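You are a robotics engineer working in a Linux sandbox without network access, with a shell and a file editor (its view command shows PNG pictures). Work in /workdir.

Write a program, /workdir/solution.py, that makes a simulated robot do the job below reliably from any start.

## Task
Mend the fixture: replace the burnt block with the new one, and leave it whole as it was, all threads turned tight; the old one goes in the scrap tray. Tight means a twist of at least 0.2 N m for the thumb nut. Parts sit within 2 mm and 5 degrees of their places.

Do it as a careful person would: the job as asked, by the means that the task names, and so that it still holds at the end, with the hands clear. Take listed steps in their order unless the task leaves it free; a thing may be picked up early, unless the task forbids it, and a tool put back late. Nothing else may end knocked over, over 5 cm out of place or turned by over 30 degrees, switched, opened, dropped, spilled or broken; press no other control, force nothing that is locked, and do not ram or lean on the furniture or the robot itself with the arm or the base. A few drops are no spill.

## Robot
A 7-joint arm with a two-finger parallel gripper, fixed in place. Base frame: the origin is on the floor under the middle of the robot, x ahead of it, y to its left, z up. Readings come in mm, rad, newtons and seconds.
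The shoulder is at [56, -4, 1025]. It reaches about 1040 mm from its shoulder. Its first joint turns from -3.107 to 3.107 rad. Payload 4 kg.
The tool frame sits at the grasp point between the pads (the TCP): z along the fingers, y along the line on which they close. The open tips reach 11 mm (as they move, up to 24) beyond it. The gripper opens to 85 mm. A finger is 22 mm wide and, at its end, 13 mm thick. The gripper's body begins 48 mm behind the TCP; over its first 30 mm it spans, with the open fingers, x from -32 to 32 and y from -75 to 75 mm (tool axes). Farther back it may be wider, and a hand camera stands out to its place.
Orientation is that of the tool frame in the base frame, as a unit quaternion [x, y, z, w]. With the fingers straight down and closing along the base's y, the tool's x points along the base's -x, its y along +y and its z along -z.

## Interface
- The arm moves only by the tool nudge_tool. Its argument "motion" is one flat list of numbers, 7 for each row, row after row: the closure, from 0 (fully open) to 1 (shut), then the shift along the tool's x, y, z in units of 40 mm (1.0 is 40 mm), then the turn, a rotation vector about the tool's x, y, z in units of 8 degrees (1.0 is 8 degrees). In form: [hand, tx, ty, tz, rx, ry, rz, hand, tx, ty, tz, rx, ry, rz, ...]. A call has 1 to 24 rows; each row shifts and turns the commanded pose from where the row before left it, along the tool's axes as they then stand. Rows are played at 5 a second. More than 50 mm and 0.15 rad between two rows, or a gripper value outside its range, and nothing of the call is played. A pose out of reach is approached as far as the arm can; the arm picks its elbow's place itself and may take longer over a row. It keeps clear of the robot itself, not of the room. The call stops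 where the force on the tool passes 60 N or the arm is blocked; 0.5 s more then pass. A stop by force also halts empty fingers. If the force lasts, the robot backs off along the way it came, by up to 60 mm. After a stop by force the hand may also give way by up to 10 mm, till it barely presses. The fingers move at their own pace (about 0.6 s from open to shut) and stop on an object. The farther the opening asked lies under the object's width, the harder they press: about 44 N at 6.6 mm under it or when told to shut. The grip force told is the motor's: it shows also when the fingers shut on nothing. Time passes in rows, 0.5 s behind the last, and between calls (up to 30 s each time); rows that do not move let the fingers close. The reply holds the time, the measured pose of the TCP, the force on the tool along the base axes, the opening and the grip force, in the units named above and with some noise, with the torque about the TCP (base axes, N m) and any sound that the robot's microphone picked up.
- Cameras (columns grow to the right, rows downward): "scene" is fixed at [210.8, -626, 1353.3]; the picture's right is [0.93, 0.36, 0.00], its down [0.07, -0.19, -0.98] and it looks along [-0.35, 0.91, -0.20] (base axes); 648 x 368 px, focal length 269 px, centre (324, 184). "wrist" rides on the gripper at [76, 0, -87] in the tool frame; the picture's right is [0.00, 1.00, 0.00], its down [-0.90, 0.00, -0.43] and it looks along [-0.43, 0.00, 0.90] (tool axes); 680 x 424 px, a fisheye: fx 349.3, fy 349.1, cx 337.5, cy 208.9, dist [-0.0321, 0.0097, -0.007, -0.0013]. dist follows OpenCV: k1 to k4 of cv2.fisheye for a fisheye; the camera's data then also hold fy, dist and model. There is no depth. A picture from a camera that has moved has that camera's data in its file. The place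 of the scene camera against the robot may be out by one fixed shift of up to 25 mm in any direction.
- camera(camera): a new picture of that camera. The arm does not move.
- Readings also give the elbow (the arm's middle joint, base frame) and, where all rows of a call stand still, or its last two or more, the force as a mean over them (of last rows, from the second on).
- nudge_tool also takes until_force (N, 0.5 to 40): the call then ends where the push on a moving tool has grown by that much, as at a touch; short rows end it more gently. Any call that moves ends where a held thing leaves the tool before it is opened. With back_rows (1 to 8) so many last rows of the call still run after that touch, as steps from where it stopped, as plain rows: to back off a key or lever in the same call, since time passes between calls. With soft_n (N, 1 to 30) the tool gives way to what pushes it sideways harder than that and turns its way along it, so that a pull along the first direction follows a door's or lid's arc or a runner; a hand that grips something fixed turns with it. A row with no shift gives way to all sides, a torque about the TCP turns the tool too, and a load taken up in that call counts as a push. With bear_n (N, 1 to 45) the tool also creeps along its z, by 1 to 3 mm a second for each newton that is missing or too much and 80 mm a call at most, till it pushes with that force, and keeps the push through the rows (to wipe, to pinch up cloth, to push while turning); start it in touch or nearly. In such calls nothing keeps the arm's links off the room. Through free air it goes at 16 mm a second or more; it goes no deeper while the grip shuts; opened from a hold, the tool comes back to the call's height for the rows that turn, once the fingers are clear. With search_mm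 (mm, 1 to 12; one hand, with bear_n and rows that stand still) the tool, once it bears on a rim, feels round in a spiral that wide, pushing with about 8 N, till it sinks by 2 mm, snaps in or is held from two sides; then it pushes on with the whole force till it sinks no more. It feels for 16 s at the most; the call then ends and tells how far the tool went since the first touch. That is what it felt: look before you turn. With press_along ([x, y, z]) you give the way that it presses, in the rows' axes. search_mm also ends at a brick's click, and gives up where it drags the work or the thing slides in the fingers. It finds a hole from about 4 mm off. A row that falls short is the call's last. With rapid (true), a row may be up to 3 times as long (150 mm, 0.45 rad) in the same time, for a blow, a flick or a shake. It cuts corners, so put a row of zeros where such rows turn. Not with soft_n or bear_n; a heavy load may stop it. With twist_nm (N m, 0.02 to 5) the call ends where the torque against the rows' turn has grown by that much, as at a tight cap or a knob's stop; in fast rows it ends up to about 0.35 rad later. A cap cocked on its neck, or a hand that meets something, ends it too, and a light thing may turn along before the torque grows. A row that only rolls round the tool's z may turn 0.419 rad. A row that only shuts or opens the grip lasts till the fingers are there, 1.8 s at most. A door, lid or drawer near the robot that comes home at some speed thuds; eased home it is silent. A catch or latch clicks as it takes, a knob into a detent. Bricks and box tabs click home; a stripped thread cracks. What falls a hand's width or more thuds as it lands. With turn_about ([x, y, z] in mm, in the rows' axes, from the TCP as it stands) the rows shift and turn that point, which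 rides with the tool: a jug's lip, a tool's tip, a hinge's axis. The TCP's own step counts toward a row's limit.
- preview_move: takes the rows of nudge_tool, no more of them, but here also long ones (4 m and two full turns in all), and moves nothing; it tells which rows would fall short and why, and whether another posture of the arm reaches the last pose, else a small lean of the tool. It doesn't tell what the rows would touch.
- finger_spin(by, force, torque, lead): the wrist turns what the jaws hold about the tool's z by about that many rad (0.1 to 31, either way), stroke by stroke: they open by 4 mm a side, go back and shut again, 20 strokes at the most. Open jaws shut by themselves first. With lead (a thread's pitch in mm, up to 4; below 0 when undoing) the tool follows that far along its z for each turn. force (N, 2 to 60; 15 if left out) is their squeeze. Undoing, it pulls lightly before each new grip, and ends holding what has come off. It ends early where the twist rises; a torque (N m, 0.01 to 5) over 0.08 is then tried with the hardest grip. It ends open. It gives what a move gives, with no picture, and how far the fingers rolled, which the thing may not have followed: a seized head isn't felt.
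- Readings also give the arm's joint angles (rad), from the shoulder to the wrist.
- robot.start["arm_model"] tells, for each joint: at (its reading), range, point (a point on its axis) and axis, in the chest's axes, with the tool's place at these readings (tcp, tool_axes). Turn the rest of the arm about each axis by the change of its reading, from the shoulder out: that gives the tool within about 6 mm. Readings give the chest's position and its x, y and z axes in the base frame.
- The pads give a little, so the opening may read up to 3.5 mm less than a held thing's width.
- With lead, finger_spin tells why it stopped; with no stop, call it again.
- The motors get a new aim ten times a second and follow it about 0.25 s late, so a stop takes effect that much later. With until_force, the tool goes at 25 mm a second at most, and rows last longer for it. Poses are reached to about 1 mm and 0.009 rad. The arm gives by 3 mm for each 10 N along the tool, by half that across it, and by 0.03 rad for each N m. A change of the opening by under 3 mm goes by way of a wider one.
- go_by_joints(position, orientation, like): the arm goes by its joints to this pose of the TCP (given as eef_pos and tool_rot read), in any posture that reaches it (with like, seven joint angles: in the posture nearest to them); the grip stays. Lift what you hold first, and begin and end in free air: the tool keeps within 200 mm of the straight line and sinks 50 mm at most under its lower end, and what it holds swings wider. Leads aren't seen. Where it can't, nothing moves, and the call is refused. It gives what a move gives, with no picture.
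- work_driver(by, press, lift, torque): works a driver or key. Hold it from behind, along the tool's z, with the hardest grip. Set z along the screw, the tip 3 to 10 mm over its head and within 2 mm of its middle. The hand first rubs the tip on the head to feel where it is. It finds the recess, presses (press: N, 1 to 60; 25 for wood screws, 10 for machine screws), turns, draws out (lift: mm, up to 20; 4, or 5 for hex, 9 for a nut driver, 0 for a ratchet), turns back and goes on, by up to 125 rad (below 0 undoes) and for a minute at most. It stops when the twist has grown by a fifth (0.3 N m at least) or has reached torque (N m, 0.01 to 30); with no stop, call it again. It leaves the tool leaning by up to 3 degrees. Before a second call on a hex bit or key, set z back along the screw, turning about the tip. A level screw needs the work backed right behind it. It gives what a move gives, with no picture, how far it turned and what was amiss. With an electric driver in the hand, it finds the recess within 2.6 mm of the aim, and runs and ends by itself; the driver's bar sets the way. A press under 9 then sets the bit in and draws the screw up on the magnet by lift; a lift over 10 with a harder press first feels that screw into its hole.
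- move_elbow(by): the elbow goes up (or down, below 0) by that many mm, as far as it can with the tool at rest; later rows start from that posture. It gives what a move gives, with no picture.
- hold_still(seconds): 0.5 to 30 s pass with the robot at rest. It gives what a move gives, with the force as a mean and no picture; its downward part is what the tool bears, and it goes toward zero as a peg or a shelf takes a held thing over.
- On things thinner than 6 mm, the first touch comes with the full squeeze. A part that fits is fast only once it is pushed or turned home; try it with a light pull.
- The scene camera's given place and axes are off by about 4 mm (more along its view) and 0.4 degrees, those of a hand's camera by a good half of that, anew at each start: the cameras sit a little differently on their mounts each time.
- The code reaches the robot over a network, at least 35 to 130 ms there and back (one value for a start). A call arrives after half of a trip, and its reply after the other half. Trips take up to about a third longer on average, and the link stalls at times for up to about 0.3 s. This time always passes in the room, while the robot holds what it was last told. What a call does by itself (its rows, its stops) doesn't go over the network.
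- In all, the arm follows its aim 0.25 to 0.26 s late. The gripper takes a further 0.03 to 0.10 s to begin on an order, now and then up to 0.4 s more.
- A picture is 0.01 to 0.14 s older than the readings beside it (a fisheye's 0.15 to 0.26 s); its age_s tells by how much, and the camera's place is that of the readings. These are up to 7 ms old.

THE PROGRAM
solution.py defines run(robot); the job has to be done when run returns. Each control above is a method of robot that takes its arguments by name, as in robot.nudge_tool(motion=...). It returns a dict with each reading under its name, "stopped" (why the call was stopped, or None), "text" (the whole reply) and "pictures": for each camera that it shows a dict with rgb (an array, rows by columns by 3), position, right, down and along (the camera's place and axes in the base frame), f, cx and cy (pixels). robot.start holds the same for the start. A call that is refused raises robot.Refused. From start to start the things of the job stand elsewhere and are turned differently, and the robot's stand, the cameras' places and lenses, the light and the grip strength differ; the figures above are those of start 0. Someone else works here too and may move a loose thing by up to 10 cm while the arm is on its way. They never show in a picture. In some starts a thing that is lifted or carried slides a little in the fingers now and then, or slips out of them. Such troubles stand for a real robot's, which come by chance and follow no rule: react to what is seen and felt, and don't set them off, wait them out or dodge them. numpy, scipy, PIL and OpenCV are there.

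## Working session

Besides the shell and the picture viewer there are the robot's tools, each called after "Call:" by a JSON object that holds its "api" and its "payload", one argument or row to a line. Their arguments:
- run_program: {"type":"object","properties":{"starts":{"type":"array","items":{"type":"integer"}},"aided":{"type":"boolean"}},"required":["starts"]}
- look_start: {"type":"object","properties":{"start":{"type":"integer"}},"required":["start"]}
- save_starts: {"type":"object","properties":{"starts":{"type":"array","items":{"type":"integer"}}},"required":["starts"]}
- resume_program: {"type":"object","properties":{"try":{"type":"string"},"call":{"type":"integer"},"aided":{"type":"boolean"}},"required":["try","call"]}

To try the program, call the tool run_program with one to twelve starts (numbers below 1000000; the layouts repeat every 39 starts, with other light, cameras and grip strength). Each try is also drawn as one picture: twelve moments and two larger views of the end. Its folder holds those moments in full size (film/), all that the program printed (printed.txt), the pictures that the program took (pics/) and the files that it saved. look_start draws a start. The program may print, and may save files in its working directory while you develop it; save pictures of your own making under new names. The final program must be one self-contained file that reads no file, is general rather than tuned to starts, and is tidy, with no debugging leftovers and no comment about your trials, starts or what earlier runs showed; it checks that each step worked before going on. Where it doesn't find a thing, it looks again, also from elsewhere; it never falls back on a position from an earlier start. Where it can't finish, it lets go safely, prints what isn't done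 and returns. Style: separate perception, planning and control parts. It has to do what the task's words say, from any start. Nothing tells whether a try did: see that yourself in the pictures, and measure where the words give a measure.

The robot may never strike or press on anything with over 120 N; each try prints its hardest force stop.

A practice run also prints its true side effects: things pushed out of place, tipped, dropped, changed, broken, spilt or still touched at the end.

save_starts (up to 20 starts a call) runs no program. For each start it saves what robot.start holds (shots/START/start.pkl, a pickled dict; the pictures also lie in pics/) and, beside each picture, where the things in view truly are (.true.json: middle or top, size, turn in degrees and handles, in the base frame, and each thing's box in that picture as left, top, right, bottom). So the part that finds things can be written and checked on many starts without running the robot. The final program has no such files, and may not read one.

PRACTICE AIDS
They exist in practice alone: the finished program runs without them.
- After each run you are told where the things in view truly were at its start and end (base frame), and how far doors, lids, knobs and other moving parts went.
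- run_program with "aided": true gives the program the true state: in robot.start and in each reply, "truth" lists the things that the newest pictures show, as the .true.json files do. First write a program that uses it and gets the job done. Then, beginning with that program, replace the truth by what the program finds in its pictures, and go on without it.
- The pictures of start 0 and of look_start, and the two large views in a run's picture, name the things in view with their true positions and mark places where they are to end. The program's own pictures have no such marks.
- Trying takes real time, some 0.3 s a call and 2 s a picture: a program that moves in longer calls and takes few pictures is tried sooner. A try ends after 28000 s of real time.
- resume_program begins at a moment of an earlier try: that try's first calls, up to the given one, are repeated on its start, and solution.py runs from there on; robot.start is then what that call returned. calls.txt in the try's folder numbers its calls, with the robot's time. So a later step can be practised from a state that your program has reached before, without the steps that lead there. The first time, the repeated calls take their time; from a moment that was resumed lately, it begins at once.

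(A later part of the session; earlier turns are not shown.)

```bash
cd /workdir && ls && wc -l src/* && cat build.py && cat dev/use.py && cat src/10_geometry.py src/20_models.py
```

```text
build.py
dev
dump.py
mont.py
pics
runs
sh.py
shots
shp.py
solution.py
src
start0
vis.py
   71 src/10_geometry.py
  192 src/20_models.py
  178 src/30_perception.py
  189 src/35_parts.py
  229 src/40_planning.py
  163 src/50_control.py
  691 src/60_job.py
 1713 total
import sys,glob,re
src=''.join(open(f).read() for f in sorted(glob.glob('/workdir/src/*.py')))
if 'final' in sys.argv:
    lines=[l for l in src.split('\n') if not re.match(r'\s*note\(',l) and not l.endswith('# dev')]
    src=re.sub(r'\n\n\n+(    )',r'\n\n\1','\n'.join(lines))
else:
    src+=open('/workdir/dev/harness.py').read()
    for extra in sys.argv[1:]: src+=open(extra).read()
compile(src,'solution.py','exec'); open('/workdir/solution.py','w').write(src); print(len(src.split('\n')),'lines')
import glob,pickle,sys,re,json
for _f in sorted(glob.glob('/workdir/src/*.py')): exec(open(_f).read())
np.set_printoptions(suppress=True,linewidth=170,precision=2)
def note(*a): print(*a)
def oldview(f,err=np.eye(4)):
    L=pickle.load(open(f,'rb')); l=L['last']
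    v=View(L['pictures']['wrist'],pose(l['eef_pos'],Rotation.from_quat(l['tool_rot']).as_matrix()),l['finger_gap'],err); v.truth=L.get('truth'); return v
def overlay(v,things,s=3,margin=15,size=None):
    im=cv2.resize(v.rgb[...,::-1].astype(np.uint8),None,fx=s,fy=s,interpolation=cv2.INTER_CUBIC); allp=[]
    for sh,pl in things:
        P=apply(pl,sh.points); ok=edges_in_sight(v,sh,pl,things); uv=v.project(P); allp.append(uv)
        for p in uv[ok]: cv2.circle(im,tuple(np.round((p+0.5)*s-0.5).astype(int).tolist()),1,(0,255,0),-1)
    if margin is None: return im
    a=np.vstack(allp); lo=np.maximum(a.min(0)-margin,0); hi=np.minimum(a.max(0)+margin,[680,424])
    c=im[int(lo[1]*s):int(hi[1]*s),int(lo[0]*s):int(hi[0]*s)]
    return c if c.size else im[:10,:10]
def sheet(ims,cols,out='/tmp/a.png'):
    h=max(i.shape[0] for i in ims); w=max(i.shape[1] for i in ims)
    o=np.zeros(((len(ims)+cols-1)//cols*h,cols*w,3),np.uint8)
    for i,im in enumerate(ims): o[i//cols*h:i//cols*h+im.shape[0], i%cols*w:i%cols*w+im.shape[1]]=im
    cv2.imwrite(out,o)
def exactF(c):
    U=np.array([1,-1,0])/2**.5; V=np.array([1,1,0])/2**.5; c=np.array(c,float)
    p=(round((c@U+130)/50)*50-130)*U+(round((c@V-523)/50)*50+523)*V
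    return level(p[0],p[1],785,-45*DEG)
def readlog(run):
    out=[]; f=open(f'/workdir/runs/{run}/log.pkl','rb')
    while True:
        try: out.append(pickle.load(f))
        except Exception: return out
def pic_of(r):
    p=dict(r['pictures']['wrist']); p['rgb']=cv2.imdecode(p['rgb'],1); return p
def calib_of(run):
    l=[x for x in open(f'/workdir/runs/{run}/notes.txt') if 'calibrated' in x][-1]
    a=[float(x) for x in re.findall(r'-?\d+\.\d*',l.split('calibrated')[1])]
    return level(*a[1:4],a[4]*DEG),pose(a[5:8],np.array(a[8:11])*DEG)
def views_of(run):
    L=readlog(run); F,E=calib_of(run); out={}
    for i,(n,k,r) in enumerate(L):
        if n=='camera':
            l=next(x[2] for x in L[i::-1] if 'eef_pos' in x[2])
            out[i]=View(pic_of(r),pose(l['eef_pos'],Rotation.from_quat(l['tool_rot']).as_matrix()),l['finger_gap'],E); out[i].gap=l['finger_gap']
    return F,out
from scipy.optimize import least_squares
def dimfit(make,m0,items,reaches=(3,2,2),free=None):
    """items: (view, pose, doubt6, others). make(m)->Shape with fixed sample count"""
    m=np.array(m0,float); X=[np.zeros(6) for _ in items]
    for reach in reaches:
        sh=make(m); obs=[]
        for (v,pl,db,oth),x in zip(items,X):
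            p=nudged(pl,x); seen=edges_in_sight(v,sh,p,oth); ic=inverse(v.camera)@p
            px,n=edge_normals(v,ic,sh.points[seen],sh.tangents[seen]); off,c=nearest_edges(v,px,n,reach); ok=c>10
            obs.append((np.nonzero(seen)[0][ok],(px+off[:,None]*n)[ok],n[ok]))
        for _ in range(3):
            P=make(m).points; Pd=[make(m+1e-3*e).points for e in np.eye(len(m))]; N=len(m)+6*len(items); A=np.zeros((N,N)); b=np.zeros(N); R=[]
            for k,((v,pl,db,oth),(idx,q,n)) in enumerate(zip(items,obs)):
                f=lambda P,x:((v.project(apply(nudged(pl,x),P[idx]))-q)*n).sum(1)
                r=f(P,X[k]); J=np.array([(f(p,X[k])-r)/1e-3 for p in Pd]+[(f(P,X[k]+1e-5*e)-r)/1e-5 for e in np.eye(6)]).T
                w=1/(1+(r/(0.25*reach))**2); ii=np.r_[np.arange(len(m)),len(m)+6*k+np.arange(6)]
                A[np.ix_(ii,ii)]+=J.T@(J*w[:,None]); b[ii]+=J.T@(w*r); R.append((idx,r))
            pr=np.r_[np.full(len(m),1/4.),np.concatenate([1/np.array(i[2],float)**2 for i in items])]
            d=-np.linalg.solve(A+np.diag(pr),b+pr*np.r_[m-m0,np.concatenate(X)]); m+=d[:len(m)]; X=[x+e for x,e in zip(X,d[len(m):].reshape(-1,6))]
    return m,X,R
def crop(v,p,r=70,s=4):
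    uv=v.project(np.array([p]))[0]; x,y=np.clip(uv.astype(int),-100,780)
    im=v.rgb[...,::-1].astype(np.uint8); im=cv2.copyMakeBorder(im,500,500,500,500,cv2.BORDER_CONSTANT)
    return cv2.resize(im[y+500-r:y+500+r,x+500-r:x+500+r],None,fx=s,fy=s,interpolation=cv2.INTER_CUBIC)

def view_at(L,i,E):
    l=next(x[2] for x in L[i::-1] if 'eef_pos' in x[2])
    v=View(pic_of(L[i][2]),pose(l['eef_pos'],Rotation.from_quat(l['tool_rot']).as_matrix()),l['finger_gap'],E); v.gap=l['finger_gap']; return v
"""Mend the fixture: swap its burnt block for the new one and screw the clamp plate down again.

Lengths are in mm, angles in rad, poses are 4 x 4 matrices in the robot's base frame.
The parts of this file: geometry, models of the parts, perception, planning, control, the job.
"""
from collections import namedtuple

import cv2
import numpy as np
from scipy.spatial import ConvexHull
from scipy.spatial.transform import Rotation

# ----------------------------------------------------------------------------------------------
# Geometry
# ----------------------------------------------------------------------------------------------

UP = np.array([0.0, 0.0, 1.0])
DEG = np.pi / 180


def pose(place=(0, 0, 0), turn=(0, 0, 0)):
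    """A pose from a place and a rotation vector or matrix."""
    turn = np.asarray(turn, float)
    result = np.eye(4)
    result[:3, :3] = turn if turn.ndim == 2 else Rotation.from_rotvec(turn).as_matrix()
    result[:3, 3] = place
    return result


def level(x, y, z, yaw=0.0):
    return pose((x, y, z), (0, 0, yaw))


def inverse(frame):
    return pose(-frame[:3, :3].T @ frame[:3, 3], frame[:3, :3].T)


def apply(frame, points):
    return np.asarray(points, float) @ frame[:3, :3].T + frame[:3, 3]


def shifted(frame, shift):
    return pose(frame[:3, 3] + shift, frame[:3, :3])


def rotvec(matrix):
    return Rotation.from_matrix(matrix[:3, :3]).as_rotvec()


def heading(vector):
    return np.arctan2(vector[1], vector[0])


def tilt(frame):
    """The angle between a frame's z axis and the vertical, upward."""
    return np.arccos(np.clip(frame[2, 2], -1, 1))


def wrap(angle, period=2 * np.pi):
    return (angle + period / 2) % period - period / 2


def unit(vectors):
    return vectors / np.maximum(np.linalg.norm(vectors, axis=-1, keepdims=True), 1e-9)


def apart(a, b):
    """The level distance between two poses."""
    return np.hypot(*(a[:2, 3] - b[:2, 3]))


# ----------------------------------------------------------------------------------------------
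# Models of the parts
#
# A loose part's frame lies in the middle of its underside, x along its length. The fixture's
# frame lies on its deck between the two studs, x along the plate, y toward the copper ring.
# ----------------------------------------------------------------------------------------------

STUD_X, STUD_TOP, PIN_TOP = 46.0, 26.0, 5.0
PLATE_Z, NUT_Z, GUIDE_TOP = 5.9, 13.8, 7.0
DECK = (-75.0, 75.0, -22.0, 150.0)
DECK_HEIGHT = 35.0
RING = (0.0, 84.0, 0.8)
WINDOW_X, WINDOW_Y = 11.6, 9.7
PITCH, THREAD_LENGTH = 1.0, 6.5
TRAY_FLOOR, TRAY_RIM = 4.0, 30.0
FINGER_REACH, FINGER_WIDTH, FINGER_THICKNESS = 23.5, 22.0, 13.0


def circle(centre, radius, count):
    """Points and tangents along a level circle."""
    angles = (np.arange(count) + 0.5) * 2 * np.pi / count
    spokes = np.column_stack([np.cos(angles), np.sin(angles), np.zeros(count)])
    return np.array(centre) + radius * spokes, np.cross(UP, spokes)


def line(start, end, spacing):
    """Points and tangents along a straight edge, without its corners."""
    start, way = np.array(start, float), np.subtract(end, start)
    count = max(2, int(np.linalg.norm(way) / spacing))
    return start + np.linspace(0, 1, count + 2)[1:-1, None] * way, np.tile(unit(way), (count, 1))


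def rectangle(x0, x1, y0, y1, z, spacing):
    corners = [(x0, y0, z), (x1, y0, z), (x1, y1, z), (x0, y1, z)]
    return [line(corners[i - 1], corners[i], spacing) for i in range(4)]


def rim(radius, z, side):
    """A circle round the z axis that is an edge only on its near (1) or its far (-1) side."""
    points, tangents = circle((0, 0, z), radius, 48)
    return points, tangents, side * np.cross(tangents, UP)


def box(x0, x1, y0, y1, z0, z1):
    """A convex solid as outward normals and their offsets."""
    return np.vstack([np.eye(3), -np.eye(3)]), np.array([x1, y1, z1, -x0, -y0, -z0], float)


def drum(radius, z0, z1, x=0.0):
    spokes = circle((0, 0, 0), 1.0, 16)[0]
    return np.vstack([spokes, UP, -UP]), np.r_[radius + x * spokes[:, 0], z1, -z0]


class Shape:
    """The edges by which a rigid thing is seen and the convex solids with which it hides."""

    def __init__(self, edges, solids):
        self.points = np.vstack([edge[0] for edge in edges] or [np.zeros((0, 3))])
        self.tangents = np.vstack([edge[1] for edge in edges] or [np.zeros((0, 3))])
        self.facing = np.vstack([edge[2] if len(edge) > 2 else 0 * edge[0] for edge in edges] or [np.zeros((0, 3))])
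        self.solids = solids

    def distances(self, points):
        """About how far each point is from the solids; below 0 inside."""
        return np.min([(points @ normals.T - offsets).max(1) for normals, offsets in self.solids], axis=0)

    def hides(self, eye, points):
        """Which points cannot be seen from the eye; all in the shape's own frame."""
        hidden = np.zeros(len(points), bool)
        for normals, offsets in self.solids:
            rate = (eye - points) @ normals.T + 1e-9
            crossing = (offsets - 0.3 - points @ normals.T) / rate
            hidden |= np.where(rate < 0, crossing, 0).max(1) < np.where(rate > 0, crossing, 1).min(1)
        return hidden

    def skin(self):
        """Points about 1 mm apart on the outside of a part's solids, and their normals."""
        grid = np.mgrid[-60:61, -18:19, 0:27].reshape(3, -1).T
        depth, outward = np.full(len(grid), np.inf), np.zeros(grid.shape)
        for normals, offsets in self.solids:
            heights = grid @ normals.T - offsets
            nearer = heights.max(1) < depth
            depth[nearer], outward[nearer] = heights.max(1)[nearer], normals[heights.argmax(1)[nearer]]
        outer = np.abs(depth + 0.4) < 0.5
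        return (grid - depth[:, None] * outward)[outer], outward[outer]


def fixture_shape():
    """The fixture as it is met, with the plate and the nuts on."""
    edges = [circle(RING, 21.8, 40), circle(RING, 8.0, 20)]
    solids = [box(-60, 60, -18, 18, 0, NUT_Z - 0.3), box(-11, 11, -9, 9, 0, 23)]
    for side in (-1, 1):
        edges.append(circle((side * STUD_X, 0, NUT_Z + 16.8), 3.45, 16))
        edges.append(line((-32, side * 17.9, NUT_Z - 0.1), (32, side * 17.9, NUT_Z - 0.1), 3))
        solids.append(drum(13.5, NUT_Z + 7, NUT_Z + 16.6, side * STUD_X))
        for y in (32.15, 105.15):
            edges += rectangle(side * 45.1, side * 54.85, y, y + 29.7, GUIDE_TOP, 3)
    return Shape(edges, solids)


def bare_fixture_shape():
    """The deck with its foot, guides, studs, collars and pins."""
    solids = [box(*DECK, -DECK_HEIGHT, 0), box(-91, 91, -5, 133, -DECK_HEIGHT, 4 - DECK_HEIGHT),
              box(-45, 45, 135, 145, 0, GUIDE_TOP)]
    for side in (-1, 1):
        solids += [box(side * 50 - 5, side * 50 + 5, y, y + 30, 0, GUIDE_TOP) for y in (32, 105)]
        solids += [drum(3, 0, STUD_TOP, side * STUD_X), drum(8, 0, PLATE_Z - 0.3, side * STUD_X),
                   drum(1.8, 0, PIN_TOP, side * 19)]
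    return Shape([], solids)


def nut_shape():
    edges = [circle((0, 0, 16.9), 3.65, 32), rim(13.4, 16.9, 1), rim(13.85, 16.3, -1), rim(13.8, 8.2, 1),
             circle((0, 0, 0), 3.4, 16), circle((0, 0, 0), 7.5, 24)]
    return Shape(edges, [drum(13.2, 8.2, 16.3), drum(7.5, 0, 8.7)])


def plate_shape():
    edges = rectangle(-59.9, 59.9, -17.9, 17.9, 7.8, 3) + rectangle(-59.9, 59.9, -17.9, 17.9, 0.1, 3)
    edges += rectangle(-WINDOW_X, WINDOW_X, -WINDOW_Y, WINDOW_Y, 7.8, 2)
    edges += [circle((side * STUD_X, 0, 7.8), 3.7, 20) for side in (-1, 1)]
    return Shape(edges, [box(-60, 60, -18, 18, 0, 7.8)])


def turned_over(plate):
    """The pose in which the plate fills the same room with its other face up."""
    return plate @ pose((0, 0, PLATE.top), (np.pi, 0, 0))


def block_shape():
    edges = rectangle(-26, 26, -11, 11, 6, 2) + rectangle(-26, 26, -11, 11, 0, 2)
    for side in (-1, 1):
        edges += [circle((side * 19, 0, z), 2.45, 14) for z in (0, 6)]
        edges.append(line((side * 10.9, -7, 6), (side * 10.9, 7, 6), 2))
        points, tangents = line((side * 10.95, -7, 19), (side * 10.95, 7, 19), 2)
        edges.append((points, tangents, np.tile((-side, 0, 0), (len(points), 1))))
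    prongs = [drum(1.5, 19, 26, side * 4.5) for side in (-1, 1)]
    return Shape(edges, [box(-26, 26, -11, 11, 0, 6), box(-11, 11, -9, 9, 5, 19.2), *prongs])


def tray_shape():
    walls = [box(x - 2, x + 2, -75, 75, 0, TRAY_RIM) for x in (-58, 58)]
    return Shape([], walls + [box(-60, 60, y - 2, y + 2, 0, TRAY_RIM) for y in (-73, 73)])


def hand_shape(gap):
    """The fingers with their links and the gripper's body, in the tool frame."""
    inner = gap / 2
    tip = FINGER_REACH - 12 * (gap / 85) ** 3
    solids = [box(-34, 34, -75, 75, -90, -46)]
    for y0, y1, x, z in ((inner - 1.5, inner + 15, 12.5, tip + 1), (inner + 3, inner + 45, 21, tip - 26)):
        solids += [box(-x, x, y0, y1, -50, z), box(-x, x, -y1, -y0, -50, z)]
    return Shape([], solids)


class Kind:
    """How a kind of part looks and how it is gripped.

    outline: length and width as seen from above, at the height 'seen_at'; top: its height;
    colour: ranges of hue in degrees, saturation and value; symmetry: the turn about z after
    which it is the same; widths: what the fingers span across and along it; tips: how far over
    its underside the fingertips end; settles: the slope at which it may be let go.
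    """

    def __init__(self, shape, outline, seen_at, top, colour, symmetry, widths=(), tips=0.0, settles=0.0):
        self.shape, self.outline, self.seen_at, self.top = shape, outline, seen_at, top
        self.colour, self.symmetry, self.widths, self.tips = colour, symmetry, widths, tips
        self.settles = settles
        self.skin, self.normals = shape.skin()


RED = ((-25, 13), (0.40, 1), (0.15, 1))
ORANGE = ((14, 46), (0.50, 1), (0.20, 1))
YELLOW = ((32, 70), (0.50, 1), (0.05, 1))
LEMON = ((39, 70), (0.50, 1), (0.05, 1))
COPPER = ((0, 70), (0.10, 1), (0.10, 1))
BROWN = ((-40, 45), (0.10, 0.75), (0.03, 0.45))
BLUE = ((203, 245), (0.22, 1), (0.12, 1))
TEAL = ((130, 203), (0.15, 1), (0.10, 1))
GREY = ((-60, 300), (0, 0.24), (0.22, 1))

FIXTURE, BARE_FIXTURE = fixture_shape(), bare_fixture_shape()
GROUND = Shape([], [box(*DECK, -DECK_HEIGHT, 0), box(-2000, 2000, -2000, 2000, -500, -DECK_HEIGHT)])
NUT = Kind(nut_shape(), (25, 25), 13, 17, RED, 0, (27,), 3.5, 12 * DEG)
PLATE = Kind(plate_shape(), (120, 36), 8, 8, GREY, np.pi, (36,), -6.0, 8 * DEG)
RAIL = Kind(Shape([], [box(-WINDOW_X, WINDOW_X, WINDOW_Y, 18, 0, 7.8)]), (23, 8), 8, 8, GREY, np.pi, settles=8 * DEG)
BESIDE_RAIL = Shape([], [box(x0, x1, -18, y1, 0, 7.8) for x0, x1, y1 in
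                         ((-60, -WINDOW_X, 18), (WINDOW_X, 60, 18), (-60, 60, -WINDOW_Y))])
NEW_BLOCK = Kind(block_shape(), (52, 22), 6, 26, ORANGE, np.pi, (18, 22), 7.5, 25 * DEG)
OLD_BLOCK = Kind(block_shape(), (52, 22), 6, 26, BROWN, np.pi, (18, 22), 7.5, np.pi)
TRAY = Kind(tray_shape(), (120, 150), TRAY_RIM, TRAY_RIM, YELLOW, np.pi)
```

```bash
cd /workdir && cat src/30_perception.py
```

```text
# ----------------------------------------------------------------------------------------------
# Perception
# ----------------------------------------------------------------------------------------------

MOUNT_DOUBT = np.array([3.0, 3.0, 4.0, 0.005, 0.005, 0.005])
EDGE_CONTRAST = 7.0


class View:
    """One picture of the fisheye hand camera, with the places of the camera and the tool."""

    def __init__(self, picture, tool, gap, mount_error):
        self.rgb = picture["rgb"].astype(np.float32)
        self.hsv = cv2.cvtColor(cv2.GaussianBlur(self.rgb, (0, 0), 0.7) / 255, cv2.COLOR_RGB2HSV)
        axes = np.column_stack([picture["right"], picture["down"], picture["along"]])
        self.stated = pose(picture["position"], rotvec(axes))
        self.camera = self.stated @ mount_error
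        self.focal = np.array([picture["f"], picture["fy"]])
        self.centre = np.array([picture["cx"], picture["cy"]])
        self.lens = np.r_[np.asarray(picture["dist"])[::-1], 1.0]
        self.tool, self.hand = tool, hand_shape(gap)

    def pixels(self, local):
        """Pixels of points given in the camera's frame."""
        radius = np.hypot(local[..., 0], local[..., 1])
        angle = np.minimum(np.arctan2(radius, local[..., 2]), 1.3)
        scale = angle * np.polyval(self.lens, angle ** 2) / np.maximum(radius, 1e-9)
        return local[..., :2] * scale[..., None] * self.focal + self.centre

    def project(self, points):
        return self.pixels(apply(inverse(self.camera), points))

    def ray(self, pixels):
        offset = (np.asarray(pixels) - self.centre) / self.focal
        angle = bent = np.minimum(np.linalg.norm(offset, axis=-1, keepdims=True), 1.2)
        for _ in range(8):
            angle = bent / np.polyval(self.lens, angle ** 2)
        return np.concatenate([unit(offset) * np.sin(angle), np.cos(angle)], axis=-1) @ self.camera[:3, :3].T

    def inside(self, pixels):
        size = np.array(self.rgb.shape[1::-1])
        in_lens = np.linalg.norm((pixels - self.centre) / self.focal, axis=-1) < 0.97
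        return in_lens & np.all((pixels > 4) & (pixels < size - 5), axis=-1)

    def sees(self, points, things=()):
        """Which points are in the picture and behind neither the hand nor one of the things."""
        seen = self.inside(self.project(points))
        for shape, place in [(self.hand, self.tool), *things]:
            local = inverse(place)
            seen &= ~shape.hides(apply(local, self.camera[:3, 3]), apply(local, points))
        return seen

    def mask(self, colour):
        (hue0, hue1), (sat0, sat1), (val0, val1) = colour
        hue, sat, val = cv2.split(self.hsv)
        hit = (hue - hue0) % 360 <= hue1 - hue0
        hit &= (sat >= sat0) & (sat <= sat1) & (val >= val0) & (val <= val1 + 0.01)
        return hit.astype(np.float32)

    def share(self, colour, points, things=()):
        """The share of the points in sight that show the colour; 0 if hardly any is in sight."""
        seen = self.sees(points, things)
        if seen.mean() < 0.2:
            return 0.0
        return float(sample(self.mask(colour), self.project(points[seen])[None]).mean())


def sample(image, pixels, smooth=cv2.INTER_LINEAR):
    return cv2.remap(image, pixels.astype(np.float32), None, smooth)


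def edges_in_sight(view, shape, place, others):
    eye = apply(inverse(place), view.camera[:3, 3])
    facing = ((eye - shape.points) * shape.facing).sum(1) >= 0
    return facing & view.sees(apply(place, shape.points), [(shape, place), *others])


def edge_normals(view, in_camera, points, tangents):
    pixels = view.pixels(apply(in_camera, points))
    along = unit(view.pixels(apply(in_camera, points + 0.1 * tangents)) - pixels)
    return pixels, along[:, ::-1] * [1, -1]


def nearest_edges(view, pixels, normals, reach):
    """For each pixel, the offset along its normal to the clearest edge near it, and its contrast."""
    steps = np.arange(-reach - 1.5, reach + 1.6, 0.5)
    lines = pixels[:, None] + steps[:, None] * normals[:, None]
    beside = 0.7 * normals[:, None, ::-1] * [1, -1]
    profile = sum(sample(view.rgb, lines + k * beside, cv2.INTER_CUBIC) for k in (-1, 0, 1)) / 3
    slope = np.linalg.norm(profile[:, 2:] - profile[:, :-2], axis=2)
    before, here, after, steps = slope[:, :-2], slope[:, 1:-1], slope[:, 2:], steps[2:-2]
    peaks = np.where((here >= before) & (here >= after), here, 0)
    best = np.arange(len(pixels)), (peaks * np.exp(-(steps / reach) ** 2)).argmax(1)
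    bend = np.minimum(before[best] - 2 * here[best] + after[best], -1e-6)
    return steps[best[1]] + np.clip(0.25 * (before[best] - after[best]) / bend, -0.5, 0.5), peaks[best]


def match_edges(view, shape, in_camera, reach, others):
    """The shape's edge points in sight, where the picture shows them, and how clearly."""
    seen = edges_in_sight(view, shape, view.camera @ in_camera, others)
    if not seen.any():
        return np.zeros((0, 3)), np.zeros((0, 2)), np.zeros((0, 2)), np.zeros(0)
    pixels, normals = edge_normals(view, in_camera, shape.points[seen], shape.tangents[seen])
    offsets, contrast = nearest_edges(view, pixels, normals, reach)
    weights = np.clip(contrast / EDGE_CONTRAST - 1, 0, 1)
    return shape.points[seen], pixels + offsets[:, None] * normals, normals, weights


def fit_edges(views, shape, in_camera, doubt, reaches, others=()):
    """Least squares over unknowns x, expected 0 +- doubt, that lay a shape's edges on the views'.

    in_camera(x, view) is the shape's pose in that camera. Returns x and the share of the edge
    points in sight that ended on an edge of the picture.
    """
    def misses(x):
        return np.concatenate([((view.pixels(apply(in_camera(x, view), points)) - found) * normals).sum(1)
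                               for view, (points, found, normals, _) in zip(views, matches)])

    x = np.zeros(len(doubt))
    for reach in reaches:
        matches = [match_edges(view, shape, in_camera(x, view), reach, others) for view in views]
        clear = np.concatenate([match[3] for match in matches])
        if len(clear) < 20:
            return x, 0.0
        miss = misses(x)
        slopes = np.column_stack([(misses(x + 1e-3 * step) - miss) / 1e-3 for step in np.diag(doubt)])
        for _ in range(4):
            weighted = slopes.T * (clear / (1 + (miss / (0.25 * reach)) ** 2))
            step = -np.linalg.solve(weighted @ slopes + np.eye(len(x)), weighted @ miss + x / doubt)
            x, miss = x + step * doubt, miss + slopes @ step
    return x, float(np.mean(clear * (np.abs(miss) < 1.0)))


def nudged(place, x):
    """A pose shifted by x[:3] and turned by x[3:] about its origin, along the outer frame's axes."""
    return pose(place[:3, 3] + x[:3], pose(turn=x[3:])[:3, :3] @ place[:3, :3])


def fit_pose(views, shape, guess, doubt, others=(), reaches=(5, 3, 2, 2)):
    """The pose near the guess that suits the views best, and the share of edges that agree."""
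    x, support = fit_edges(views, shape, lambda x, view: inverse(view.camera) @ nudged(guess, x),
                           np.array(doubt, float), reaches, others)
    return nudged(guess, x), support


def find_fixture(view):
    """Poses at which the view shows two red nuts, the copper ring and the blue deck, best first."""
    count, _, stats, centres = cv2.connectedComponentsWithStats(view.mask(RED).astype(np.uint8))
    largest = sorted(range(1, count), key=lambda i: -stats[i, cv2.CC_STAT_AREA])[:12]
    rays = [view.ray(centres[i]) for i in largest if stats[i, cv2.CC_STAT_AREA] > 40]
    drops = [ray / -ray[2] for ray in rays if ray[2] < -0.3]
    ring, deck = circle(RING, 15, 16)[0], circle(RING, 34, 16)[0]
    found = []
    for left in drops:
        for right in drops:
            depth = 2 * STUD_X / max(np.linalg.norm(right - left), 1e-6)
            if not 80 < depth < 900:
                continue
            middle = view.camera[:3, 3] + depth * (left + right) / 2 - (NUT_Z + 12) * UP
            guess = level(*middle, heading(right - left))
            if min(view.share(COPPER, apply(guess, ring)), view.share(BLUE, apply(guess, deck))) > 0.5:
                found.append(fit_pose([view], FIXTURE, guess, (8, 8, 20, 1e-4, 1e-4, 0.1), (), (6, 4, 3, 2, 2)))
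    return [place for place, support in sorted(found, key=lambda f: -f[1]) if support > 0.5]


def calibrate(views, guess):
    """The fixture's pose and the error of the camera's stated place, from views all round it."""
    def fixture(x):
        return nudged(guess, np.r_[x[:3], 0, 0, x[3]])

    def in_camera(x, view):
        return inverse(view.stated @ pose(x[4:7], x[7:])) @ fixture(x)

    doubt = np.r_[10, 10, 10, 0.05, MOUNT_DOUBT]
    x, support = fit_edges(views, FIXTURE, in_camera, doubt, (14, 12, 9, 7, 5, 3, 2, 2))
    return fixture(x), pose(x[4:7], x[7:]), support
```

```bash
cd /workdir && cat src/35_parts.py src/40_planning.py
```

```text
def outline_kernel(outline, yaw, scale):
    """A filter that rewards colour inside a turned rectangle and punishes it in a band round it."""
    half, band = np.array(outline) / 2, 9.0
    reach = int(np.linalg.norm(half + band) / scale) + 1
    x, y = np.meshgrid(*[np.arange(-reach, reach + 1) * scale] * 2)
    beyond = np.maximum(np.abs(x * np.cos(yaw) + y * np.sin(yaw)) - half[0],
                        np.abs(y * np.cos(yaw) - x * np.sin(yaw)) - half[1])
    inner, outer = beyond < 0, (beyond > 3) & (beyond < band)
    return (inner / inner.sum() - 0.7 * outer / outer.sum()).astype(np.float32)


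def colour_patches(views, masks, kind, floor, middle, radius):
    """Level poses on the floor, near the middle, where the views' masks have a patch of the kind's outline."""
    scale = 3.0 if kind is TRAY else 1.5
    steps = np.arange(-radius, radius + 1, scale)
    x, y = np.meshgrid(middle[0] + steps, middle[1] + steps)
    top_view = np.zeros(x.shape, np.float32)
    for view, mask in zip(views, masks):
        pixels = view.project(np.dstack([x, y, np.full_like(x, floor + kind.seen_at)]))
        top_view += sample(mask, pixels) * view.inside(pixels) / len(views)
    yaws = np.arange(0, max(kind.symmetry, 0.01), 7.5 * DEG)
    scores = np.array([cv2.filter2D(top_view, -1, outline_kernel(kind.outline, yaw, scale),
                                    borderType=cv2.BORDER_CONSTANT) for yaw in yaws])
    best, found = scores.max(0), []
    while best.max() > 0.35 and len(found) < 4:
        at = np.unravel_index(best.argmax(), best.shape)
        found.append(level(x[at], y[at], floor, yaws[scores[:, at[0], at[1]].argmax()]))
        best[np.hypot(x - x[at], y - y[at]) < 0.8 * min(kind.outline)] = 0
    return found


def find_tray(view, floor, middle, radius, things):
    """The tray's pose: a yellow patch of its size that is yellow all along the inside of its rim."""
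    inner = np.vstack([edge[0] for edge in rectangle(-48, 48, -62, 62, TRAY_RIM, 8)])
    patches = colour_patches([view], [view.mask(YELLOW)], TRAY, floor, middle, radius)
    return next((patch for patch in patches if view.share(YELLOW, apply(patch, inner), things) > 0.85), None)


def filled_area(view, tray):
    """How many square mm of the tray's floor a dark thing covers."""
    points = np.array([(x, y, TRAY_FLOOR + 8) for x in range(-50, 51, 2) for y in range(-64, 65, 2)])
    points = apply(tray, points)
    return 4 * view.sees(points).sum() * (1 - view.share(YELLOW, points))


def fit_resting(views, kind, guess, others=()):
    """The best pose near a guess that keeps its height and slope, and its edge support."""
    doubt = (4, 4, 0.3, 0.003, 0.003, 0.1 if kind.symmetry else 1e-4)
    starts = [(0, 0), (2.5, 0), (-2.5, 0), (0, 2.5), (0, -2.5)]
    fits = [fit_pose(views, kind.shape, shifted(guess, (x, y, 0)), doubt, others) for x, y in starts]
    return max(fits, key=lambda fit: fit[1])


def ground_points(view, height):
    """Where the ray of every fourth pixel meets a level plane, as rows by columns by 3."""
    rows, columns = view.rgb.shape[:2]
    rays, eye = view.ray(np.dstack(np.meshgrid(np.arange(2, columns, 4), np.arange(2, rows, 4)))), view.camera[:3, 3]
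    return eye + rays * (height - eye[2]) / np.minimum(rays[..., 2:], -0.1)


def beyond_bench(view, bench):
    """A mask of what is seen outside the outline of the bench's mat."""
    points = ground_points(view, bench)[..., :2]
    mat = cv2.erode(view.mask(TEAL), np.ones((7, 7)))[2::4, 2::4] > 0
    if mat.sum() < 200:
        return np.zeros(view.rgb.shape[:2], bool)
    sides = ConvexHull(points[mat]).equations
    return cv2.resize((points @ sides[:, :2].T + sides[:, 2]).max(2), view.rgb.shape[1::-1]) > 5


def likeness(view, kind, fixture):
    """A mask of the kind's colour, lit or shaded; a half where it may be the ring or the floor, or is too dark."""
    hue, saturation, (_, brightest) = kind.colour
    lemon = view.mask(LEMON)
    tray = lemon * cv2.dilate(cv2.erode(lemon, np.ones((41, 41))), np.ones((141, 141)))
    mask = view.mask((hue, saturation, (0, brightest))) * (1 - tray)
    outline = view.project(apply(fixture, circle(RING, 23, 24)[0]))
    on_ring = cv2.fillConvexPoly(np.zeros(mask.shape, np.uint8), np.int32(outline.round()), 1) > 0
    mask[on_ring | beyond_bench(view, fixture[2, 3] - DECK_HEIGHT)] *= 0.5
    return np.where(view.hsv[..., 2] < 0.09, 0.5, mask).astype(np.float32)


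def evidence(view, mask, height, others):
    """A picture that is 1 on the mask, -1 off it and 0 where that height is hidden."""
    points = ground_points(view, height)
    seen = view.sees(points.reshape(-1, 3), others).reshape(points.shape[:2])
    return cv2.GaussianBlur((2 * mask - 1) * cv2.resize(seen.astype(np.float32), mask.shape[::-1]), (0, 0), 1.5)


def edge_field(view):
    """For each pixel a vector as long as an edge near it is clear, at twice the angle of its normal."""
    across, down = (cv2.Sobel(view.rgb, cv2.CV_32F, k, 1 - k) / 4 for k in (1, 0))
    field = np.dstack([(across ** 2 - down ** 2).sum(2), (2 * across * down).sum(2)])
    strength = (across ** 2 + down ** 2).sum(2, keepdims=True) + (2 * EDGE_CONTRAST) ** 2
    return cv2.GaussianBlur(field / strength, (0, 0), 2.0)


def has_colour(kind, points, normals_up):
    """Which points of a part's skin are sure to show its colour.

    The plate's steep faces mirror what is round them, and a nut's underside is of brass.
    """
    return ((normals_up > 0.5) | (kind is not PLATE)) & ((points[:, 2] > 2.5) | (kind is not NUT))


def outline_poses(views, masks, kind, near, others):
    """Poses of any slope near a point that suit the views' masks and edges, best first."""
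    chance, middle = np.random.default_rng(0), kind.skin.mean(0)
    some, few = chance.choice(len(kind.skin), 250), chance.choice(len(kind.shape.points), 100)
    pictures = [evidence(view, mask, near[2], others) for view, mask in zip(views, masks)]
    fields = [edge_field(view) for view in views]

    def scores(places, turns):
        axes = turns.as_matrix().transpose(0, 2, 1)
        spots, faces = (kind.skin[some] - middle) @ axes + places[:, None], kind.normals[some] @ axes
        edges, ways = (kind.shape.points[few] - middle) @ axes + places[:, None], kind.shape.tangents[few] @ axes
        least, total = np.where(has_colour(kind, kind.skin[some], faces[..., 2]), -1.0, -0.1), 0
        for view, picture, field in zip(views, pictures, fields):
            area = (faces @ unit(view.camera[:3, 3] - places)[:, :, None])[..., 0].clip(0)
            total += (np.maximum(sample(picture, view.project(spots)), least) * area).mean(1)
            pixels = view.project(edges)
            x, y = np.moveaxis(unit(view.project(edges + ways) - pixels), -1, 0)
            total += (sample(field, pixels) * np.dstack([y * y - x * x, -2 * x * y])).sum(2).mean(1)
        return total

    places = near + chance.normal(0, 8, (4000, 3))
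    angles = chance.uniform(-np.pi, np.pi, (4000, 3)) * (1, 0.05 if kind is PLATE else 0.5, 1)
    turns = Rotation.from_euler("xyz", angles)
    kept = np.argsort(-scores(places, turns))[:40]
    for stride in np.geomspace(1, 0.05, 16):
        parents = np.repeat(kept, 24)
        strides = stride * np.tile(np.linspace(0, 1, 24), len(kept))[:, None]
        places = places[parents] + 6 * strides * chance.normal(size=(len(parents), 3))
        swings = strides * chance.normal(size=(len(parents), 3)) * (0.5, *[12 / kind.outline[0]] * 2)
        turns = turns[parents] * Rotation.from_rotvec(swings)
        marks = scores(places, turns)
        kept = marks.reshape(-1, 24).argmax(1) + 24 * np.arange(len(kept))
    return [pose(places[i], turns[i].as_matrix()) @ pose(-middle) for i in kept[np.argsort(-marks[kept])]]


def colour_cover(views, masks, kind, place, others):
    """The share of a part's skin in sight that shows its colour, if the part has this pose."""
    points = apply(place, kind.skin[has_colour(kind, kind.skin, kind.normals @ place[2, :3])][::5])
    shown = [sample(mask, view.project(points[None]))[0][view.sees(points, [(kind.shape, place), *others])]
             for view, mask in zip(views, masks)]
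    return np.concatenate([*shown, np.zeros(20)]).mean()


def find_lying(views, masks, kind, near, others, fixture):
    """The pose of a part that lies near a point in any way at all, and how sure that is, from 0 to 1."""
    found = []
    for start in outline_poses(views, masks, kind, near, others)[:8]:
        place, support = fit_pose(views, kind.shape, start, (2, 2, 2, 0.06, 0.06, 0.06), others)
        sunk = -GROUND.distances(apply(inverse(fixture) @ place, kind.skin)).min()
        cover = colour_cover(views, masks, kind, place, others)
        found.append((place, support * cover * (sunk < 4)))
    place, sureness = max(found, key=lambda fit: fit[1])
    return turned_over(place) if kind is PLATE and tilt(place) > np.pi / 2 else place, sureness


def slid(grip, x):
    """A held part's pose in the tool frame after a shift and a turn about the middle of the grip."""
    middle = pose((0, 0, FINGER_REACH - 6))
    return middle @ nudged(inverse(middle) @ grip, np.array(x, float))


def fit_held(view, kind, grip, reaches=(4, 3, 2, 2)):
    """The held part's pose in the tool frame, near the given one, and its edge support."""
    doubt = np.array([0.6, 0.5, 3.0, 0.005, 0.02, 0.01])
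    x, support = fit_edges([view], kind.shape, lambda x, v: inverse(v.camera) @ v.tool @ slid(grip, x),
                           doubt, reaches)
    return slid(grip, x), support


def find_grip(view, kind, grip):
    """The pose to which a held part has slid or swung between the pads."""
    def best(starts):
        return max((fit_held(view, kind, start) for start in starts), key=lambda fit: fit[1])

    found = best(slid(grip, (0, 0, z, 0, 0, 0)) for z in (0, 2, -2, 4, 6, 8))
    if found[1] > 0.7:
        return found[0]
    starts = [slid(grip, (x, 0, z, 0, swing * DEG, 0))
              for x in range(-8, 9, 2) for z in (-3, 0, 3, 6, 9, 12) for swing in range(-30, 31, 6)]
    starts.sort(key=lambda start: -fit_held(view, kind, start, (3,))[1])
    wider = best(starts[:8])
    return wider[0] if wider[1] > found[1] + 0.12 else found[0]


# ----------------------------------------------------------------------------------------------
# Planning
# ----------------------------------------------------------------------------------------------

SWEEP = 135 * DEG
BEARING_LIMIT = 150 * DEG
AZIMUTH_RANGE = (-140 * DEG, 90 * DEG)
LEAN_RANGE, ROLL_LIMIT = (-25 * DEG, 50 * DEG), 25 * DEG


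def tool_down(place, camera_heading, lean=0.0):
    """The tool pointing down, its camera on the side given; with lean the fingers swing that way."""
    return level(*place, camera_heading) @ pose(turn=(np.pi, 0, 0)) @ pose(turn=(0, lean, 0))


def slanted(place, camera_heading, lean, roll):
    """The tool leaned and also rolled, so that one finger comes lower than the other."""
    return tool_down(place, camera_heading) @ pose(turn=(roll, 0, 0)) @ pose(turn=(0, lean, 0))


SLANTS = np.array([slanted((0, 0, 0), 0, lean, roll) for lean in np.linspace(*LEAN_RANGE, 16)
                   for roll in np.linspace(-ROLL_LIMIT, ROLL_LIMIT, 11)])


class Reach:
    """Which poses the arm can take, judged from its model."""

    def __init__(self, start):
        model = start["arm_model"]
        joints = np.array(model["point"])
        self.shoulder = np.array(start["chest position"]) + [*joints[0, :2], joints[1, 2]]
        self.length = np.linalg.norm(joints[3] - joints[1]) + np.linalg.norm(joints[5] - joints[3]) - 8
        self.hand = np.linalg.norm(joints[5] - model["tcp"])

    def outward(self, place):
        return heading(place - self.shoulder)

    def bearing(self, tool):
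        """Where the camera stands, counted from straight outward; the wrist ends near a half turn."""
        return wrap(heading(tool[:3, 0]) - self.outward(tool[:3, 3]))

    def allows(self, tool):
        return np.linalg.norm(apply(tool, (0, 0, -self.hand)) - self.shoulder) <= self.length

    def is_easy(self, tool):
        """Whether a slanted pose is well within what the wrist and the elbow can do."""
        span = np.linalg.norm(apply(tool, (0, 0, -self.hand)) - self.shoulder)
        pointing = tool[:2, 2] @ unit((tool[:3, 3] - self.shoulder)[:2])
        return 330 < span < self.length - 5 and pointing > -0.3 and abs(self.bearing(tool)) < SWEEP

    def leaned(self, tool):
        """The pose, leaned toward the robot about the fingertips as far as the reach demands."""
        tips = apply(tool, (0, 0, FINGER_REACH))
        axis = unit(np.cross(tips - self.shoulder, UP))
        for angle in np.arange(0, 45, 0.5) * DEG:
            turned = pose(tips, axis * angle) @ shifted(tool, -tips)
            if self.allows(turned):
                break
        return turned


def grasps(kind, place, floor, reach, bearing):
    """The ways to grip a part as (tool pose, width), with the bearing to aim for if it is round."""
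    tips = max(place[2, 3] + kind.tips, floor + 1.5)
    point = np.r_[apply(place, (0, 0, max(kind.tips, 0) + 3))[:2], tips + FINGER_REACH]
    if not kind.symmetry:
        ways = [(reach.outward(point) + bearing + k * 15 * DEG, kind.widths[0]) for k in range(-6, 7)]
    else:
        ways = [(heading(place[:3, 0]) + k * np.pi / 2 + half, width)
                for k, width in enumerate(kind.widths) for half in (0, np.pi)]
    tools = [(tool_down(point, way), width) for way, width in ways]
    return [(reach.leaned(tool), width) for tool, width in tools if abs(reach.bearing(tool)) < BEARING_LIMIT]


def outside_of_hand():
    """Points on the outside of the hand's half at y > 0: those that move with the finger, and the others."""
    x, y, back = np.meshgrid(np.linspace(-1, 1, 5), np.linspace(0, 1, 4), np.arange(0, 31, 5))
    outer = (np.abs(x) == 1) | (y % 1 == 0) | (back == 0)
    thickness = FINGER_THICKNESS + 0.12 * back
    finger = np.stack([x * FINGER_WIDTH / 2, y * thickness, FINGER_REACH - back], axis=-1)[outer]
    links = [(x, y, FINGER_REACH - back) for x in (-17, 0, 17)
             for y, back in ((22, 32), (8, 42), (32, 42), (14, 56), (40, 56))]
    body = [(x, y, z) for x in (-36, 36) for y in range(6, 80, 14) for z in (-46, -62, -80)]
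    body += [(106, y, -70) for y in (0, 16, 32)]
    body += [point for z in (-100, -120, -140) for point in circle((0, 0, z), 54, 20)[0][:10]]
    return np.vstack([finger, links]), np.array(body)


FINGER_POINTS, BODY_POINTS = outside_of_hand()


def hand_points(gap):
    """Points on the outside of the hand at this opening, in the tool frame."""
    half = np.vstack([FINGER_POINTS + (0, gap / 2, 0), BODY_POINTS])
    return np.vstack([half, half * (1, -1, 1)])


def finger_room(tool, gap, obstacles):
    """The least distance, up to 10 mm, from the hand at this opening to the obstacles."""
    points = hand_points(gap)
    return min(10, *(shape.distances(apply(inverse(place) @ tool, points)).min() for shape, place in obstacles))


def is_among(tool, others):
    """Whether the fingers would stand about as they do in one of the other tool poses."""
    tips = pose((0, 0, FINGER_REACH))
    changes = [inverse(other @ tips) @ tool @ tips for other in others]
    return any(np.linalg.norm(change[:3, 3]) < 5 and min(abs(change[1, 1]), change[2, 2]) > 0.98 for change in changes)


Pinch = namedtuple("Pinch", "cost tool opening width gripped_place")


def contact(kind, grip):
    """How the pads meet a part that has this pose in the tool frame.

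    Gives the middle and the width of what is between them, how far within their edges they
    touch it, and the angle by which the two touches are askew.
    """
    points = apply(grip, kind.skin)
    insets = np.minimum(FINGER_WIDTH / 2 - np.abs(points[:, 0]), FINGER_REACH - points[:, 2])
    points, insets = points[insets > -1.5], insets[insets > -1.5]
    if len(points) < 50:
        return 0.0, 0.0, -10.0, 0.0
    ends = points[:, 1].min(), points[:, 1].max()
    touches = [np.abs(points[:, 1] - end) < 0.7 for end in ends]
    skew = np.arccos(unit(points[touches[1]].mean(0) - points[touches[0]].mean(0))[1])
    return np.mean(ends), np.ptp(ends), min(insets[touch].max() for touch in touches), skew


def righting(kind, grip, width):
    """The slanted tool that lets a held part go best, and by how much that is then still too steep."""
    ups = SLANTS[:, 2, :3].T
    overhang = (apply(grip, kind.skin[::20]) @ ups).min(0) - (hand_points(width + 9)[::3] @ ups).min(0)
    steep = np.maximum(np.arccos(np.clip(grip[:3, 2] @ ups, -1, 1)) - kind.settles, 0)
    best = np.argmin(steep + 0.2 * np.arccos(-ups[2].clip(-1, 1)) + 0.1 * np.maximum(overhang - 5, 0))
    return SLANTS[best], steep[best]


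def plan_pinch(kind, place, obstacles, reach, failed, spare=8.0):
    """The best Pinch for a part that the usual grip does not suit, or None."""
    def judge(choice):
        spoke, aligned, lean, along, depth = choice
        spoke = np.round(spoke / (np.pi / 2)) * np.pi / 2 if kind.symmetry else spoke
        axis = place[:3, :3] @ (np.cos(spoke), np.sin(spoke), 0)
        roll = np.clip(-np.arcsin(np.clip(axis[2], -1, 1)) * min(aligned, 1), -ROLL_LIMIT, ROLL_LIMIT)
        tool = slanted(middle, heading(axis) + np.pi / 2, lean, roll) @ pose((along, 0, depth - FINGER_REACH))
        centre, width, inset, skew = contact(kind, inverse(tool) @ place)
        tool = tool @ pose((0, centre, 0))
        if inset < -1 or width > 60 or not reach.is_easy(tool) or is_among(tool, failed):
            return 1e3, choice, None
        room = min(finger_room(tool, gap, obstacles) for gap in (width, width + spare))
        lack = max(0.4 - room, 0) + max(1.5 - inset, 0) + max(skew / DEG - 24, 0) / 4
        cost = 8 * righting(kind, inverse(tool) @ place, width)[1] + 6 * skew + 1.5 * np.arccos(-tool[2, 2])
        cost += 5 * lack + 0.1 * abs(along) - min(inset, 5) - 1.5 * min(room, 2)
        return cost, choice, None if lack else Pinch(cost, tool, width + spare, width, place)

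    chance, middle = np.random.default_rng(0), apply(place, kind.skin.mean(0))
    obstacles = [(shape, at) for shape, at in obstacles if shape.distances(apply(inverse(at), [middle])) < 150]
    low = np.array([0, 0, LEAN_RANGE[0], -kind.outline[0] / 2, -8])
    high = np.array([2 * np.pi, 2, LEAN_RANGE[1], kind.outline[0] / 2, 20])
    ways = sorted(map(judge, chance.uniform(low, high, (2000, 5))), key=lambda way: way[0])[:10]
    for stride in np.geomspace(0.12, 0.01, 8):
        broods = [np.clip(chance.normal(way[1], stride * (high - low), (25, 5)), low, high) for way in ways]
        ways = [min([way, *map(judge, brood)], key=lambda way: way[0]) for way, brood in zip(ways, broods)]
    note("pinches", " ".join(f"{w[0]:.1f}{'x' * (w[2] is None)}" for w in ways))
    return cheapest(way[2] for way in ways)


def cheapest(pinches):
    return min(filter(None, pinches), key=lambda pinch: pinch.cost, default=None)


def plan_upending(place, obstacles, reach, failed):
    """For a steeply leaning plate: a Pinch whose closing stands it on its low edge, or None."""
    side = -np.sign(place[2, 1])
    pivot = apply(place, (0, side * 18, 0))
    stood = level(*pivot, heading(place[:3, 0])) @ pose(turn=(-side * np.pi / 2, 0, 0)) @ pose((0, -side * 18, 0))
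    high_corner = apply(place, (0, -side * 18, 0))
    opening = 2 * np.hypot(*(high_corner - pivot)[:2]) + 18
    tools = [tool_down(np.r_[apply(stood, (along, 0, 4))[:2], high_corner[2] - depth + FINGER_REACH],
                       heading(place[:3, 0]) + half)
             for along in sorted(range(-36, 37, 2), key=abs) for depth in (12, 9, 6) for half in (0, np.pi)]
    for tool in tools:
        room = min(finger_room(tool, gap, obstacles) for gap in np.linspace(8, opening, 6))
        if room > 1.5 and reach.is_easy(tool) and not is_among(tool, failed):
            return Pinch(0.0, tool, opening, PLATE.top, stood)
    return None


def plan_plate_pinch(place, obstacles, reach, failed):
    """A Pinch that upends the plate, spans it, or takes a rail with one finger's corner in the window."""
    upending = plan_upending(place, obstacles, reach, failed) if tilt(place) > 42 * DEG else None
    if upending:
        return upending
    rails = [plan_pinch(RAIL, equal, obstacles + [(BESIDE_RAIL, equal)], reach, failed, 3.5)
             for equal in equal_places(PLATE, place)]
    rails = [rail._replace(gripped_place=place) for rail in rails if rail]
    return cheapest([plan_pinch(PLATE, place, obstacles, reach, failed), *rails])


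def plan_lay_out(kind, grip, width, rest, obstacles, reach, bearing):
    """The tool pose that brings a pinched part to a flat place, as upright as may be."""
    tool = righting(kind, grip, width)[0]
    points = apply(tool @ grip, kind.skin)
    tool = shifted(tool, -np.r_[points[:, :2].mean(0), points[:, 2].min()])
    lengthwise = heading((tool @ grip)[:3, 0])
    spots = [rest] if kind is not NEW_BLOCK else [shifted(rest, shift) for shift in circle((0, 0, 0), 15, 6)[0]]
    tools = [spot @ level(0, 0, 0, yaw * DEG - lengthwise) @ tool
             for spot in spots for yaw in range(0, 360, 180 if kind is PLATE else 15)]
    thrift = 4.0 if kind is PLATE else 0.5
    return max(tools, key=lambda way: 30 * reach.is_easy(way) - thrift * abs(reach.bearing(way) - bearing)
               + finger_room(shifted(way, 6 * UP), width + 9, obstacles))


def squared_up(kind, grip):
    """A part's pose in the tool frame once the pads have brought it to their middle and their planes."""
    across = grip[1, :3] * (np.abs(grip[1, :3]) == np.abs(grip[1, :3]).max() if kind.symmetry else [1, 1, 0])
    turn = np.cross(grip[:3, :3] @ unit(across), (0, 1, 0))
    grip = slid(grip, (0, 0, 0, *turn))
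    return shifted(grip, (0, -apply(grip, (0, 0, kind.top / 2))[1], 0))


def equal_places(kind, place):
    """The poses in which a part looks and works as it does in this one."""
    step = kind.symmetry or 10 * DEG
    return [place @ level(0, 0, 0, yaw) for yaw in np.arange(0, 2 * np.pi - 0.01, step)]
```

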